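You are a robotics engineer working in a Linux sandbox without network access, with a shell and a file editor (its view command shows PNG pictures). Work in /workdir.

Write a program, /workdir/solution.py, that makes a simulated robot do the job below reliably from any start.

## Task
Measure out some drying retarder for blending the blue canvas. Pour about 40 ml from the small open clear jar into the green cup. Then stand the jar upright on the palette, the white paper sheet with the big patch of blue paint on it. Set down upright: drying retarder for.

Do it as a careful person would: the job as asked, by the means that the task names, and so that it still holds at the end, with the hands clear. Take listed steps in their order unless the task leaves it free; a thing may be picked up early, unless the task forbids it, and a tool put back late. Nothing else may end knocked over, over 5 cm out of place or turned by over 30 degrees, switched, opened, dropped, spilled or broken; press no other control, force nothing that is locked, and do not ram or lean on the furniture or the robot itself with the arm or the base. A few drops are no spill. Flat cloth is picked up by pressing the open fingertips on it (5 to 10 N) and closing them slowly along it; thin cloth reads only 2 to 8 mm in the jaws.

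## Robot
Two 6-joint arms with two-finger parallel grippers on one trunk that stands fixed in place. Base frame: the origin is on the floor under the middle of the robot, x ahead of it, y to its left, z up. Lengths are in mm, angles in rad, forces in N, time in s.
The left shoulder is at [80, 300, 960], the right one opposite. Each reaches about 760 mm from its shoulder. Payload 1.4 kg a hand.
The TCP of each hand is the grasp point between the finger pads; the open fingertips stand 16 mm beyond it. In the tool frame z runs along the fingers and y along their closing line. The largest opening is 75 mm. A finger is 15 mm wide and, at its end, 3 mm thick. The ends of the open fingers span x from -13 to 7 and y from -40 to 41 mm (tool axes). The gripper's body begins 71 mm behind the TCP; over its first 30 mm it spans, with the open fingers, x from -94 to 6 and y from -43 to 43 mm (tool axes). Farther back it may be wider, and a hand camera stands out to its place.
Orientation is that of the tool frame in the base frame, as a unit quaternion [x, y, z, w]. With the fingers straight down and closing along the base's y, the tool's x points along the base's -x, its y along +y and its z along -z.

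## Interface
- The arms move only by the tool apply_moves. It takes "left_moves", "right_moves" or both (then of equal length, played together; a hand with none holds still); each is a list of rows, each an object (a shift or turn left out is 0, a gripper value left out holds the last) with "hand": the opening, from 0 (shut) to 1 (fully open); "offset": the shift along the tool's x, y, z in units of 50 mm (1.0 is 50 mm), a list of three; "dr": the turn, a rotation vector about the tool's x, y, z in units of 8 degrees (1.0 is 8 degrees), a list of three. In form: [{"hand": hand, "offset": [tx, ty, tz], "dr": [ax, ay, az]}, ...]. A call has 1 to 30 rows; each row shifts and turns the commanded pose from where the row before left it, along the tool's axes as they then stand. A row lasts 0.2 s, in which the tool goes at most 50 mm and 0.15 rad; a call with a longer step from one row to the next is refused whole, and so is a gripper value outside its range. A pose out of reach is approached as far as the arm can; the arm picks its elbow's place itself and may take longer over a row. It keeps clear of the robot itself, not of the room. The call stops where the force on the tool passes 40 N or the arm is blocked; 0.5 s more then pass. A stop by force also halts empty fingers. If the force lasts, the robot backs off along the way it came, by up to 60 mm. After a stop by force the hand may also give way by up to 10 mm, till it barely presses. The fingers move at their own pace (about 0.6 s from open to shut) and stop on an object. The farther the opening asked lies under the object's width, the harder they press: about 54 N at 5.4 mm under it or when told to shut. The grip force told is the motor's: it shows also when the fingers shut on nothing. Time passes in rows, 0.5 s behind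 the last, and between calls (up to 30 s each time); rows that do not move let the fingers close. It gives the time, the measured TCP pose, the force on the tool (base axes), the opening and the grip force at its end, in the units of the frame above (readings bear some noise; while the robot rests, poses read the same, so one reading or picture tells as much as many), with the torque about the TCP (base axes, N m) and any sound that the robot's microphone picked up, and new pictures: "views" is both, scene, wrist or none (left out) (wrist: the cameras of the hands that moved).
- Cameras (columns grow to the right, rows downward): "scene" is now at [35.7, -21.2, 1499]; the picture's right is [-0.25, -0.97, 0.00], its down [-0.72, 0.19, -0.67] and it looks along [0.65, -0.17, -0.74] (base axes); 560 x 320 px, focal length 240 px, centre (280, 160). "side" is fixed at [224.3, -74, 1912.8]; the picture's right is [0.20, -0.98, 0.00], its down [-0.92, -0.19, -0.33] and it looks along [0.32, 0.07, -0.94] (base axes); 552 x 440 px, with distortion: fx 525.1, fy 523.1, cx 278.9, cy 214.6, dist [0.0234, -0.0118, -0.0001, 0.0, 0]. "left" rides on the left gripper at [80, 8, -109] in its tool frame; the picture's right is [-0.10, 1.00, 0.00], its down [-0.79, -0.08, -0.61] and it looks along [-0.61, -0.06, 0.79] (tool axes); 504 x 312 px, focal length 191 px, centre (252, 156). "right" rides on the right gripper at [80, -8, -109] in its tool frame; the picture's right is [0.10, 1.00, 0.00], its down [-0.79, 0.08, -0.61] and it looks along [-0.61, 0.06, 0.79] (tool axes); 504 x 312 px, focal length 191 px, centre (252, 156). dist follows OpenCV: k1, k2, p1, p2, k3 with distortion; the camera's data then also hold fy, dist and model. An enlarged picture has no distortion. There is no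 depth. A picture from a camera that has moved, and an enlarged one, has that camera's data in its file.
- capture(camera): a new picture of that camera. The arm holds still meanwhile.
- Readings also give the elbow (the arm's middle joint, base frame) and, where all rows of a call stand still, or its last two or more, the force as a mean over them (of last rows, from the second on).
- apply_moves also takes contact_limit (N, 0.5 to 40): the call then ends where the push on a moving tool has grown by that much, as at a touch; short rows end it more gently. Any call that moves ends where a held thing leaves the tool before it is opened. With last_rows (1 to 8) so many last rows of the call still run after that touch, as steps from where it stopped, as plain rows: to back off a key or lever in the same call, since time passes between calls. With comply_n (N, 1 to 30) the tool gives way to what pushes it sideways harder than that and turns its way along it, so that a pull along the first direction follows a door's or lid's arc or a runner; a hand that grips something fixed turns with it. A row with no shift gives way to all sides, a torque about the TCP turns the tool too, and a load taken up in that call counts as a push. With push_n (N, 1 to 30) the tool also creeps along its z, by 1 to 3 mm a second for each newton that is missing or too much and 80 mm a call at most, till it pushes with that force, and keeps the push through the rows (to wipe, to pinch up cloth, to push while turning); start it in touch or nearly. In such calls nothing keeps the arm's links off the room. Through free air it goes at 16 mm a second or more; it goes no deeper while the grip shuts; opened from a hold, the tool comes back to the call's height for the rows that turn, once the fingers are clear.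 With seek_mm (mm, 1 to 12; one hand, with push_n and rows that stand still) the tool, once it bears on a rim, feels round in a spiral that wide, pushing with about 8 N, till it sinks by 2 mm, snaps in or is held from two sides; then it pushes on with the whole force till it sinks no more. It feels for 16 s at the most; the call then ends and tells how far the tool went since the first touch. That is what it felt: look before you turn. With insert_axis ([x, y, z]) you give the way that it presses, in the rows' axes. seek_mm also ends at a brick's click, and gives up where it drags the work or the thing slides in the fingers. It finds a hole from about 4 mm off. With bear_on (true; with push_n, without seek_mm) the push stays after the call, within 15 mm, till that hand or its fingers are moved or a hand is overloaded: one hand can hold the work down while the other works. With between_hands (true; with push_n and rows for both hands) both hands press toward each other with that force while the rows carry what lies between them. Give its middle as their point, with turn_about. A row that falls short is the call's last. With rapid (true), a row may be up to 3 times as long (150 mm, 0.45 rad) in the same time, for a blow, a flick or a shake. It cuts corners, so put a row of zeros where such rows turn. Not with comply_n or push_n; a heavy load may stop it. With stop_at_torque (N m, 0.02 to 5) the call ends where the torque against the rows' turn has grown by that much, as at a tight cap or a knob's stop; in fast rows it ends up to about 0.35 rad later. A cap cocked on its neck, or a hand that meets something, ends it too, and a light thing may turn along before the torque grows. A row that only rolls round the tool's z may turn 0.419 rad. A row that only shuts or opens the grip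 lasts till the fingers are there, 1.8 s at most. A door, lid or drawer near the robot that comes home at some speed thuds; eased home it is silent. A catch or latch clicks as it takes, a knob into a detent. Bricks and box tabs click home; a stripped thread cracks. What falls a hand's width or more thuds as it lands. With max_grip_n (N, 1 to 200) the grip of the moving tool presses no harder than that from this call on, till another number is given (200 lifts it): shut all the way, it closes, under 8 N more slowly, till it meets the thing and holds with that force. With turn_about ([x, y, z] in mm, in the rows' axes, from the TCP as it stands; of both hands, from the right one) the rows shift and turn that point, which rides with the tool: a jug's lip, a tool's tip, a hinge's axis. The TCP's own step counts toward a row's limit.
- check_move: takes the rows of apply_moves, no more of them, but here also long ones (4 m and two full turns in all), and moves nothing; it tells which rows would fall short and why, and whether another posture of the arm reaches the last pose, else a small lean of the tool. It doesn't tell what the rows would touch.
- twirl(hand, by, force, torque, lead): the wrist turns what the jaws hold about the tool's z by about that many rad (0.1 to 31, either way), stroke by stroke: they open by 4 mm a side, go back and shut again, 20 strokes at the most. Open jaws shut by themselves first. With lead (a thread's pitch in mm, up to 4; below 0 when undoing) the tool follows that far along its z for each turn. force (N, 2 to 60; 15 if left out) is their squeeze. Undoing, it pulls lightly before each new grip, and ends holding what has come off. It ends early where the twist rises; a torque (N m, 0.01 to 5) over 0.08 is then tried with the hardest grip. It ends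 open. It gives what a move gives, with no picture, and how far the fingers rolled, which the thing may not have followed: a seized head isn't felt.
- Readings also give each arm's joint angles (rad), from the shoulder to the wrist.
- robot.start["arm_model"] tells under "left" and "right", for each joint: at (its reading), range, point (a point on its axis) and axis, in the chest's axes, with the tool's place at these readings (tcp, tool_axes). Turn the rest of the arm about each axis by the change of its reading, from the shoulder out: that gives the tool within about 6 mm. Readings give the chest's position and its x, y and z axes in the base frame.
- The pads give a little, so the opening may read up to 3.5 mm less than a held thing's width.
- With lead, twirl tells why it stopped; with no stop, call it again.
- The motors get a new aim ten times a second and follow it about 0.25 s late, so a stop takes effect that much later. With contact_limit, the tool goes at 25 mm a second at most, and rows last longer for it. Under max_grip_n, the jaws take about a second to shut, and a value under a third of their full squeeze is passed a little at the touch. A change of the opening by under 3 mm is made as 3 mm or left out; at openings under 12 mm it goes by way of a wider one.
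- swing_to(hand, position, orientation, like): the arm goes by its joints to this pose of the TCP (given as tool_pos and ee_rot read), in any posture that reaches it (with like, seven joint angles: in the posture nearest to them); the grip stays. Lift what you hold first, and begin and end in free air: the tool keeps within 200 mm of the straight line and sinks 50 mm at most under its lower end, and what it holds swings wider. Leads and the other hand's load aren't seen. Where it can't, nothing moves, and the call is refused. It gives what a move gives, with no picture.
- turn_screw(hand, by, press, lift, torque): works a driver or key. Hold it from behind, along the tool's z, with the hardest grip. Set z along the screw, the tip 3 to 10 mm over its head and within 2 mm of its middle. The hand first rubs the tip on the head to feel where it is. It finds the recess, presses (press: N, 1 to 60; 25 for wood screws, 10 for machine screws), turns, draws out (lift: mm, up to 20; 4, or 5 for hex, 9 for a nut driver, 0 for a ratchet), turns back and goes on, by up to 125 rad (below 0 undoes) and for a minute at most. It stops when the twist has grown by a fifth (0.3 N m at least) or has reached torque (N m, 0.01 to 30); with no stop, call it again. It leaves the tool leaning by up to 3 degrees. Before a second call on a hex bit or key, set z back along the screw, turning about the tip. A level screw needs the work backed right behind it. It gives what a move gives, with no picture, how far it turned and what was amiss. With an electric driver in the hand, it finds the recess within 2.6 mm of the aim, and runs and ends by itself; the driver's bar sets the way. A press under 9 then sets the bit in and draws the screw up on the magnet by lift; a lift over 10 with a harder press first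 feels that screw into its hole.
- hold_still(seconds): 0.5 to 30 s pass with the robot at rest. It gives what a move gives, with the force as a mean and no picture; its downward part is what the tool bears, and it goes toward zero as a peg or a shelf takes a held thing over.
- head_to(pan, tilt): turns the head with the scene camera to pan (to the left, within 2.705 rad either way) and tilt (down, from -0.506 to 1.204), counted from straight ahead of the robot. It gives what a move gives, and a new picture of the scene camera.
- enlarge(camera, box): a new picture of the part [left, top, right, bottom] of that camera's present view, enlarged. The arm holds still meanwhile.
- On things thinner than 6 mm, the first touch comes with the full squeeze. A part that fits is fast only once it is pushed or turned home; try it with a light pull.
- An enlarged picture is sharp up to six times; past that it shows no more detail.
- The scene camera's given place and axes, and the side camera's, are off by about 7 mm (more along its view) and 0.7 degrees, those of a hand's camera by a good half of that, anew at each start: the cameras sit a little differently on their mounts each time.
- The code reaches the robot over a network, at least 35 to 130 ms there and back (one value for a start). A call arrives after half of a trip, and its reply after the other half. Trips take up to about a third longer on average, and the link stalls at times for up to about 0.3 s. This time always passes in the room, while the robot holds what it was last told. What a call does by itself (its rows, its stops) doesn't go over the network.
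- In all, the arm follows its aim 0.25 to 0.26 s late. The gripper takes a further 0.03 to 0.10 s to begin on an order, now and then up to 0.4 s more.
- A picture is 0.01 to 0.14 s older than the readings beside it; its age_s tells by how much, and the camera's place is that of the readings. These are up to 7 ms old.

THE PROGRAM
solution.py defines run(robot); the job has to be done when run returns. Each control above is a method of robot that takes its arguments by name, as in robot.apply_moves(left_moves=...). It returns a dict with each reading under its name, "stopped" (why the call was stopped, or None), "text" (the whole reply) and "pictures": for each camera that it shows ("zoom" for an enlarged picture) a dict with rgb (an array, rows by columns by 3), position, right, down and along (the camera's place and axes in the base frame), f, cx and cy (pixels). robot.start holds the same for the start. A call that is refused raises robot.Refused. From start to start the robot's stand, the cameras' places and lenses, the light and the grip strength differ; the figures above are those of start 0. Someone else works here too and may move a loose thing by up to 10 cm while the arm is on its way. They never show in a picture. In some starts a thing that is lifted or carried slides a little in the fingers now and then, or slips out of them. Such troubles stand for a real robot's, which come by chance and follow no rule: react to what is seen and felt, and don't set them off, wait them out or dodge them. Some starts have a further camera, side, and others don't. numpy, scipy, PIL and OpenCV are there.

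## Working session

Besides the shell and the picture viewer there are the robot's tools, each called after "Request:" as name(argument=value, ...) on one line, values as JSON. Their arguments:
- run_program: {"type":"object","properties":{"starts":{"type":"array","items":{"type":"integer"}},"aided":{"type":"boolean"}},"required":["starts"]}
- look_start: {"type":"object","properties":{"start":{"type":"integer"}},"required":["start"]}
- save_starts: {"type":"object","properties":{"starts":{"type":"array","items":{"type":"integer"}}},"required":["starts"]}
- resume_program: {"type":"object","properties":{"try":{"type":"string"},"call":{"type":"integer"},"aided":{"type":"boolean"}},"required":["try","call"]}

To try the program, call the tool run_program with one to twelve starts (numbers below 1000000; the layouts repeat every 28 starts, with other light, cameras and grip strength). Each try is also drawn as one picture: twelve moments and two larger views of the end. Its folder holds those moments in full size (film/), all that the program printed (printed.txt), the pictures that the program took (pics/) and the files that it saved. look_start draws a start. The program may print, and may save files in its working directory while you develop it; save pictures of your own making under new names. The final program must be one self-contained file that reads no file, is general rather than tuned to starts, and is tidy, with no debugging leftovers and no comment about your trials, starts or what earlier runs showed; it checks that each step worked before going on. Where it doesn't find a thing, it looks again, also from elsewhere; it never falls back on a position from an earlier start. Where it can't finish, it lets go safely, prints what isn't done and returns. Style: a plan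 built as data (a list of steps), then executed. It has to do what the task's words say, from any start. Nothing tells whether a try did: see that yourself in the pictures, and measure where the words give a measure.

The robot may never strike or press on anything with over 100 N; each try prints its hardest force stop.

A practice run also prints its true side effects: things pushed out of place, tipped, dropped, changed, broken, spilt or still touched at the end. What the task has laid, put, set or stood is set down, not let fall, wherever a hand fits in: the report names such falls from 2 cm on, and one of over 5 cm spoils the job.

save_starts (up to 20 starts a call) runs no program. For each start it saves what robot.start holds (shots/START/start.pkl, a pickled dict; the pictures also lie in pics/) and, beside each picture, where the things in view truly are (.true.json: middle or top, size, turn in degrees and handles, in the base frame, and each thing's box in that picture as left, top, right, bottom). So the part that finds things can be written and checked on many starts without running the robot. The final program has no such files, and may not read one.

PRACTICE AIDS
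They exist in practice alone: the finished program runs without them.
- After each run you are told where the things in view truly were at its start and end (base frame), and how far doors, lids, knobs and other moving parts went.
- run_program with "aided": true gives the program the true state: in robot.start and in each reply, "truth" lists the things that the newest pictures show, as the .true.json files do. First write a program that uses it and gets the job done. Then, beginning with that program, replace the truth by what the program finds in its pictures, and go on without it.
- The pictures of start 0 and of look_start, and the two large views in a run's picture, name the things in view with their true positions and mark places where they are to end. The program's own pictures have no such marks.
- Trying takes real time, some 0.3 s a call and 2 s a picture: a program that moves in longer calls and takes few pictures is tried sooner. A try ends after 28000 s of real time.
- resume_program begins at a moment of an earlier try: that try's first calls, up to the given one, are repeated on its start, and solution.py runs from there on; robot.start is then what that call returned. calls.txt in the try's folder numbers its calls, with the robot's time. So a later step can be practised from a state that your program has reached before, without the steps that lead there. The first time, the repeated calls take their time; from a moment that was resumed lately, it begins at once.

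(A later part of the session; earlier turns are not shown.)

View /workdir/view/dark.png

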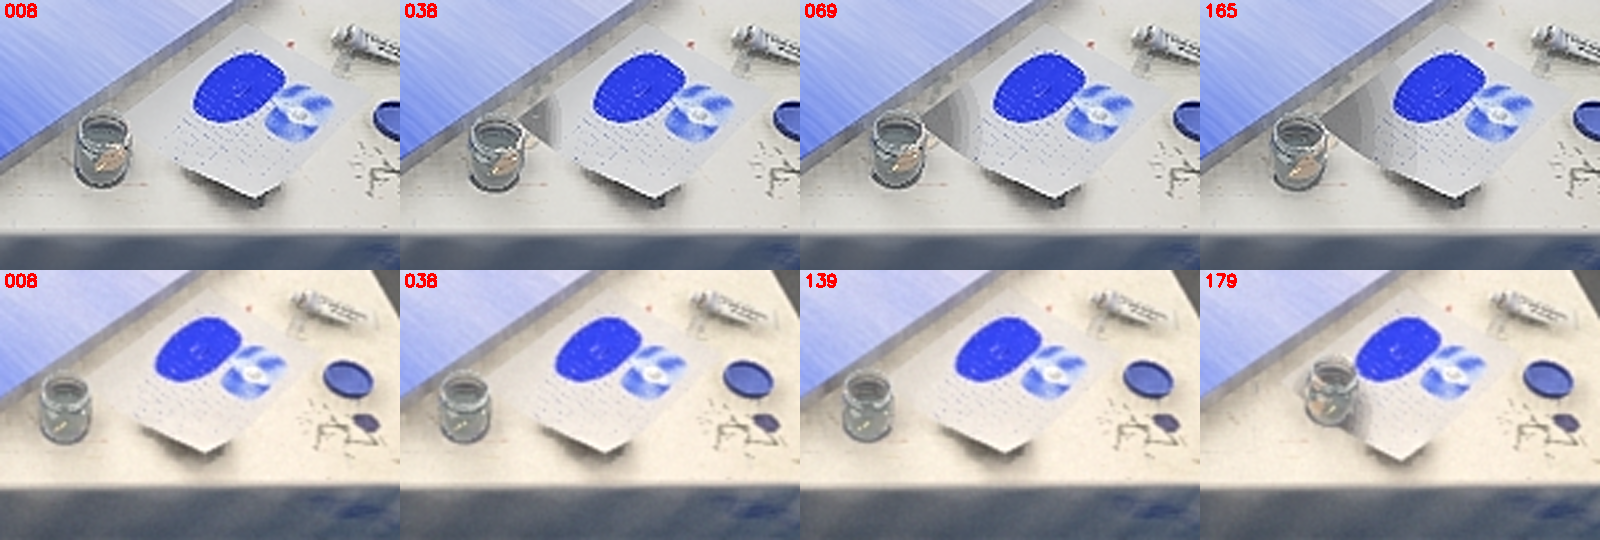

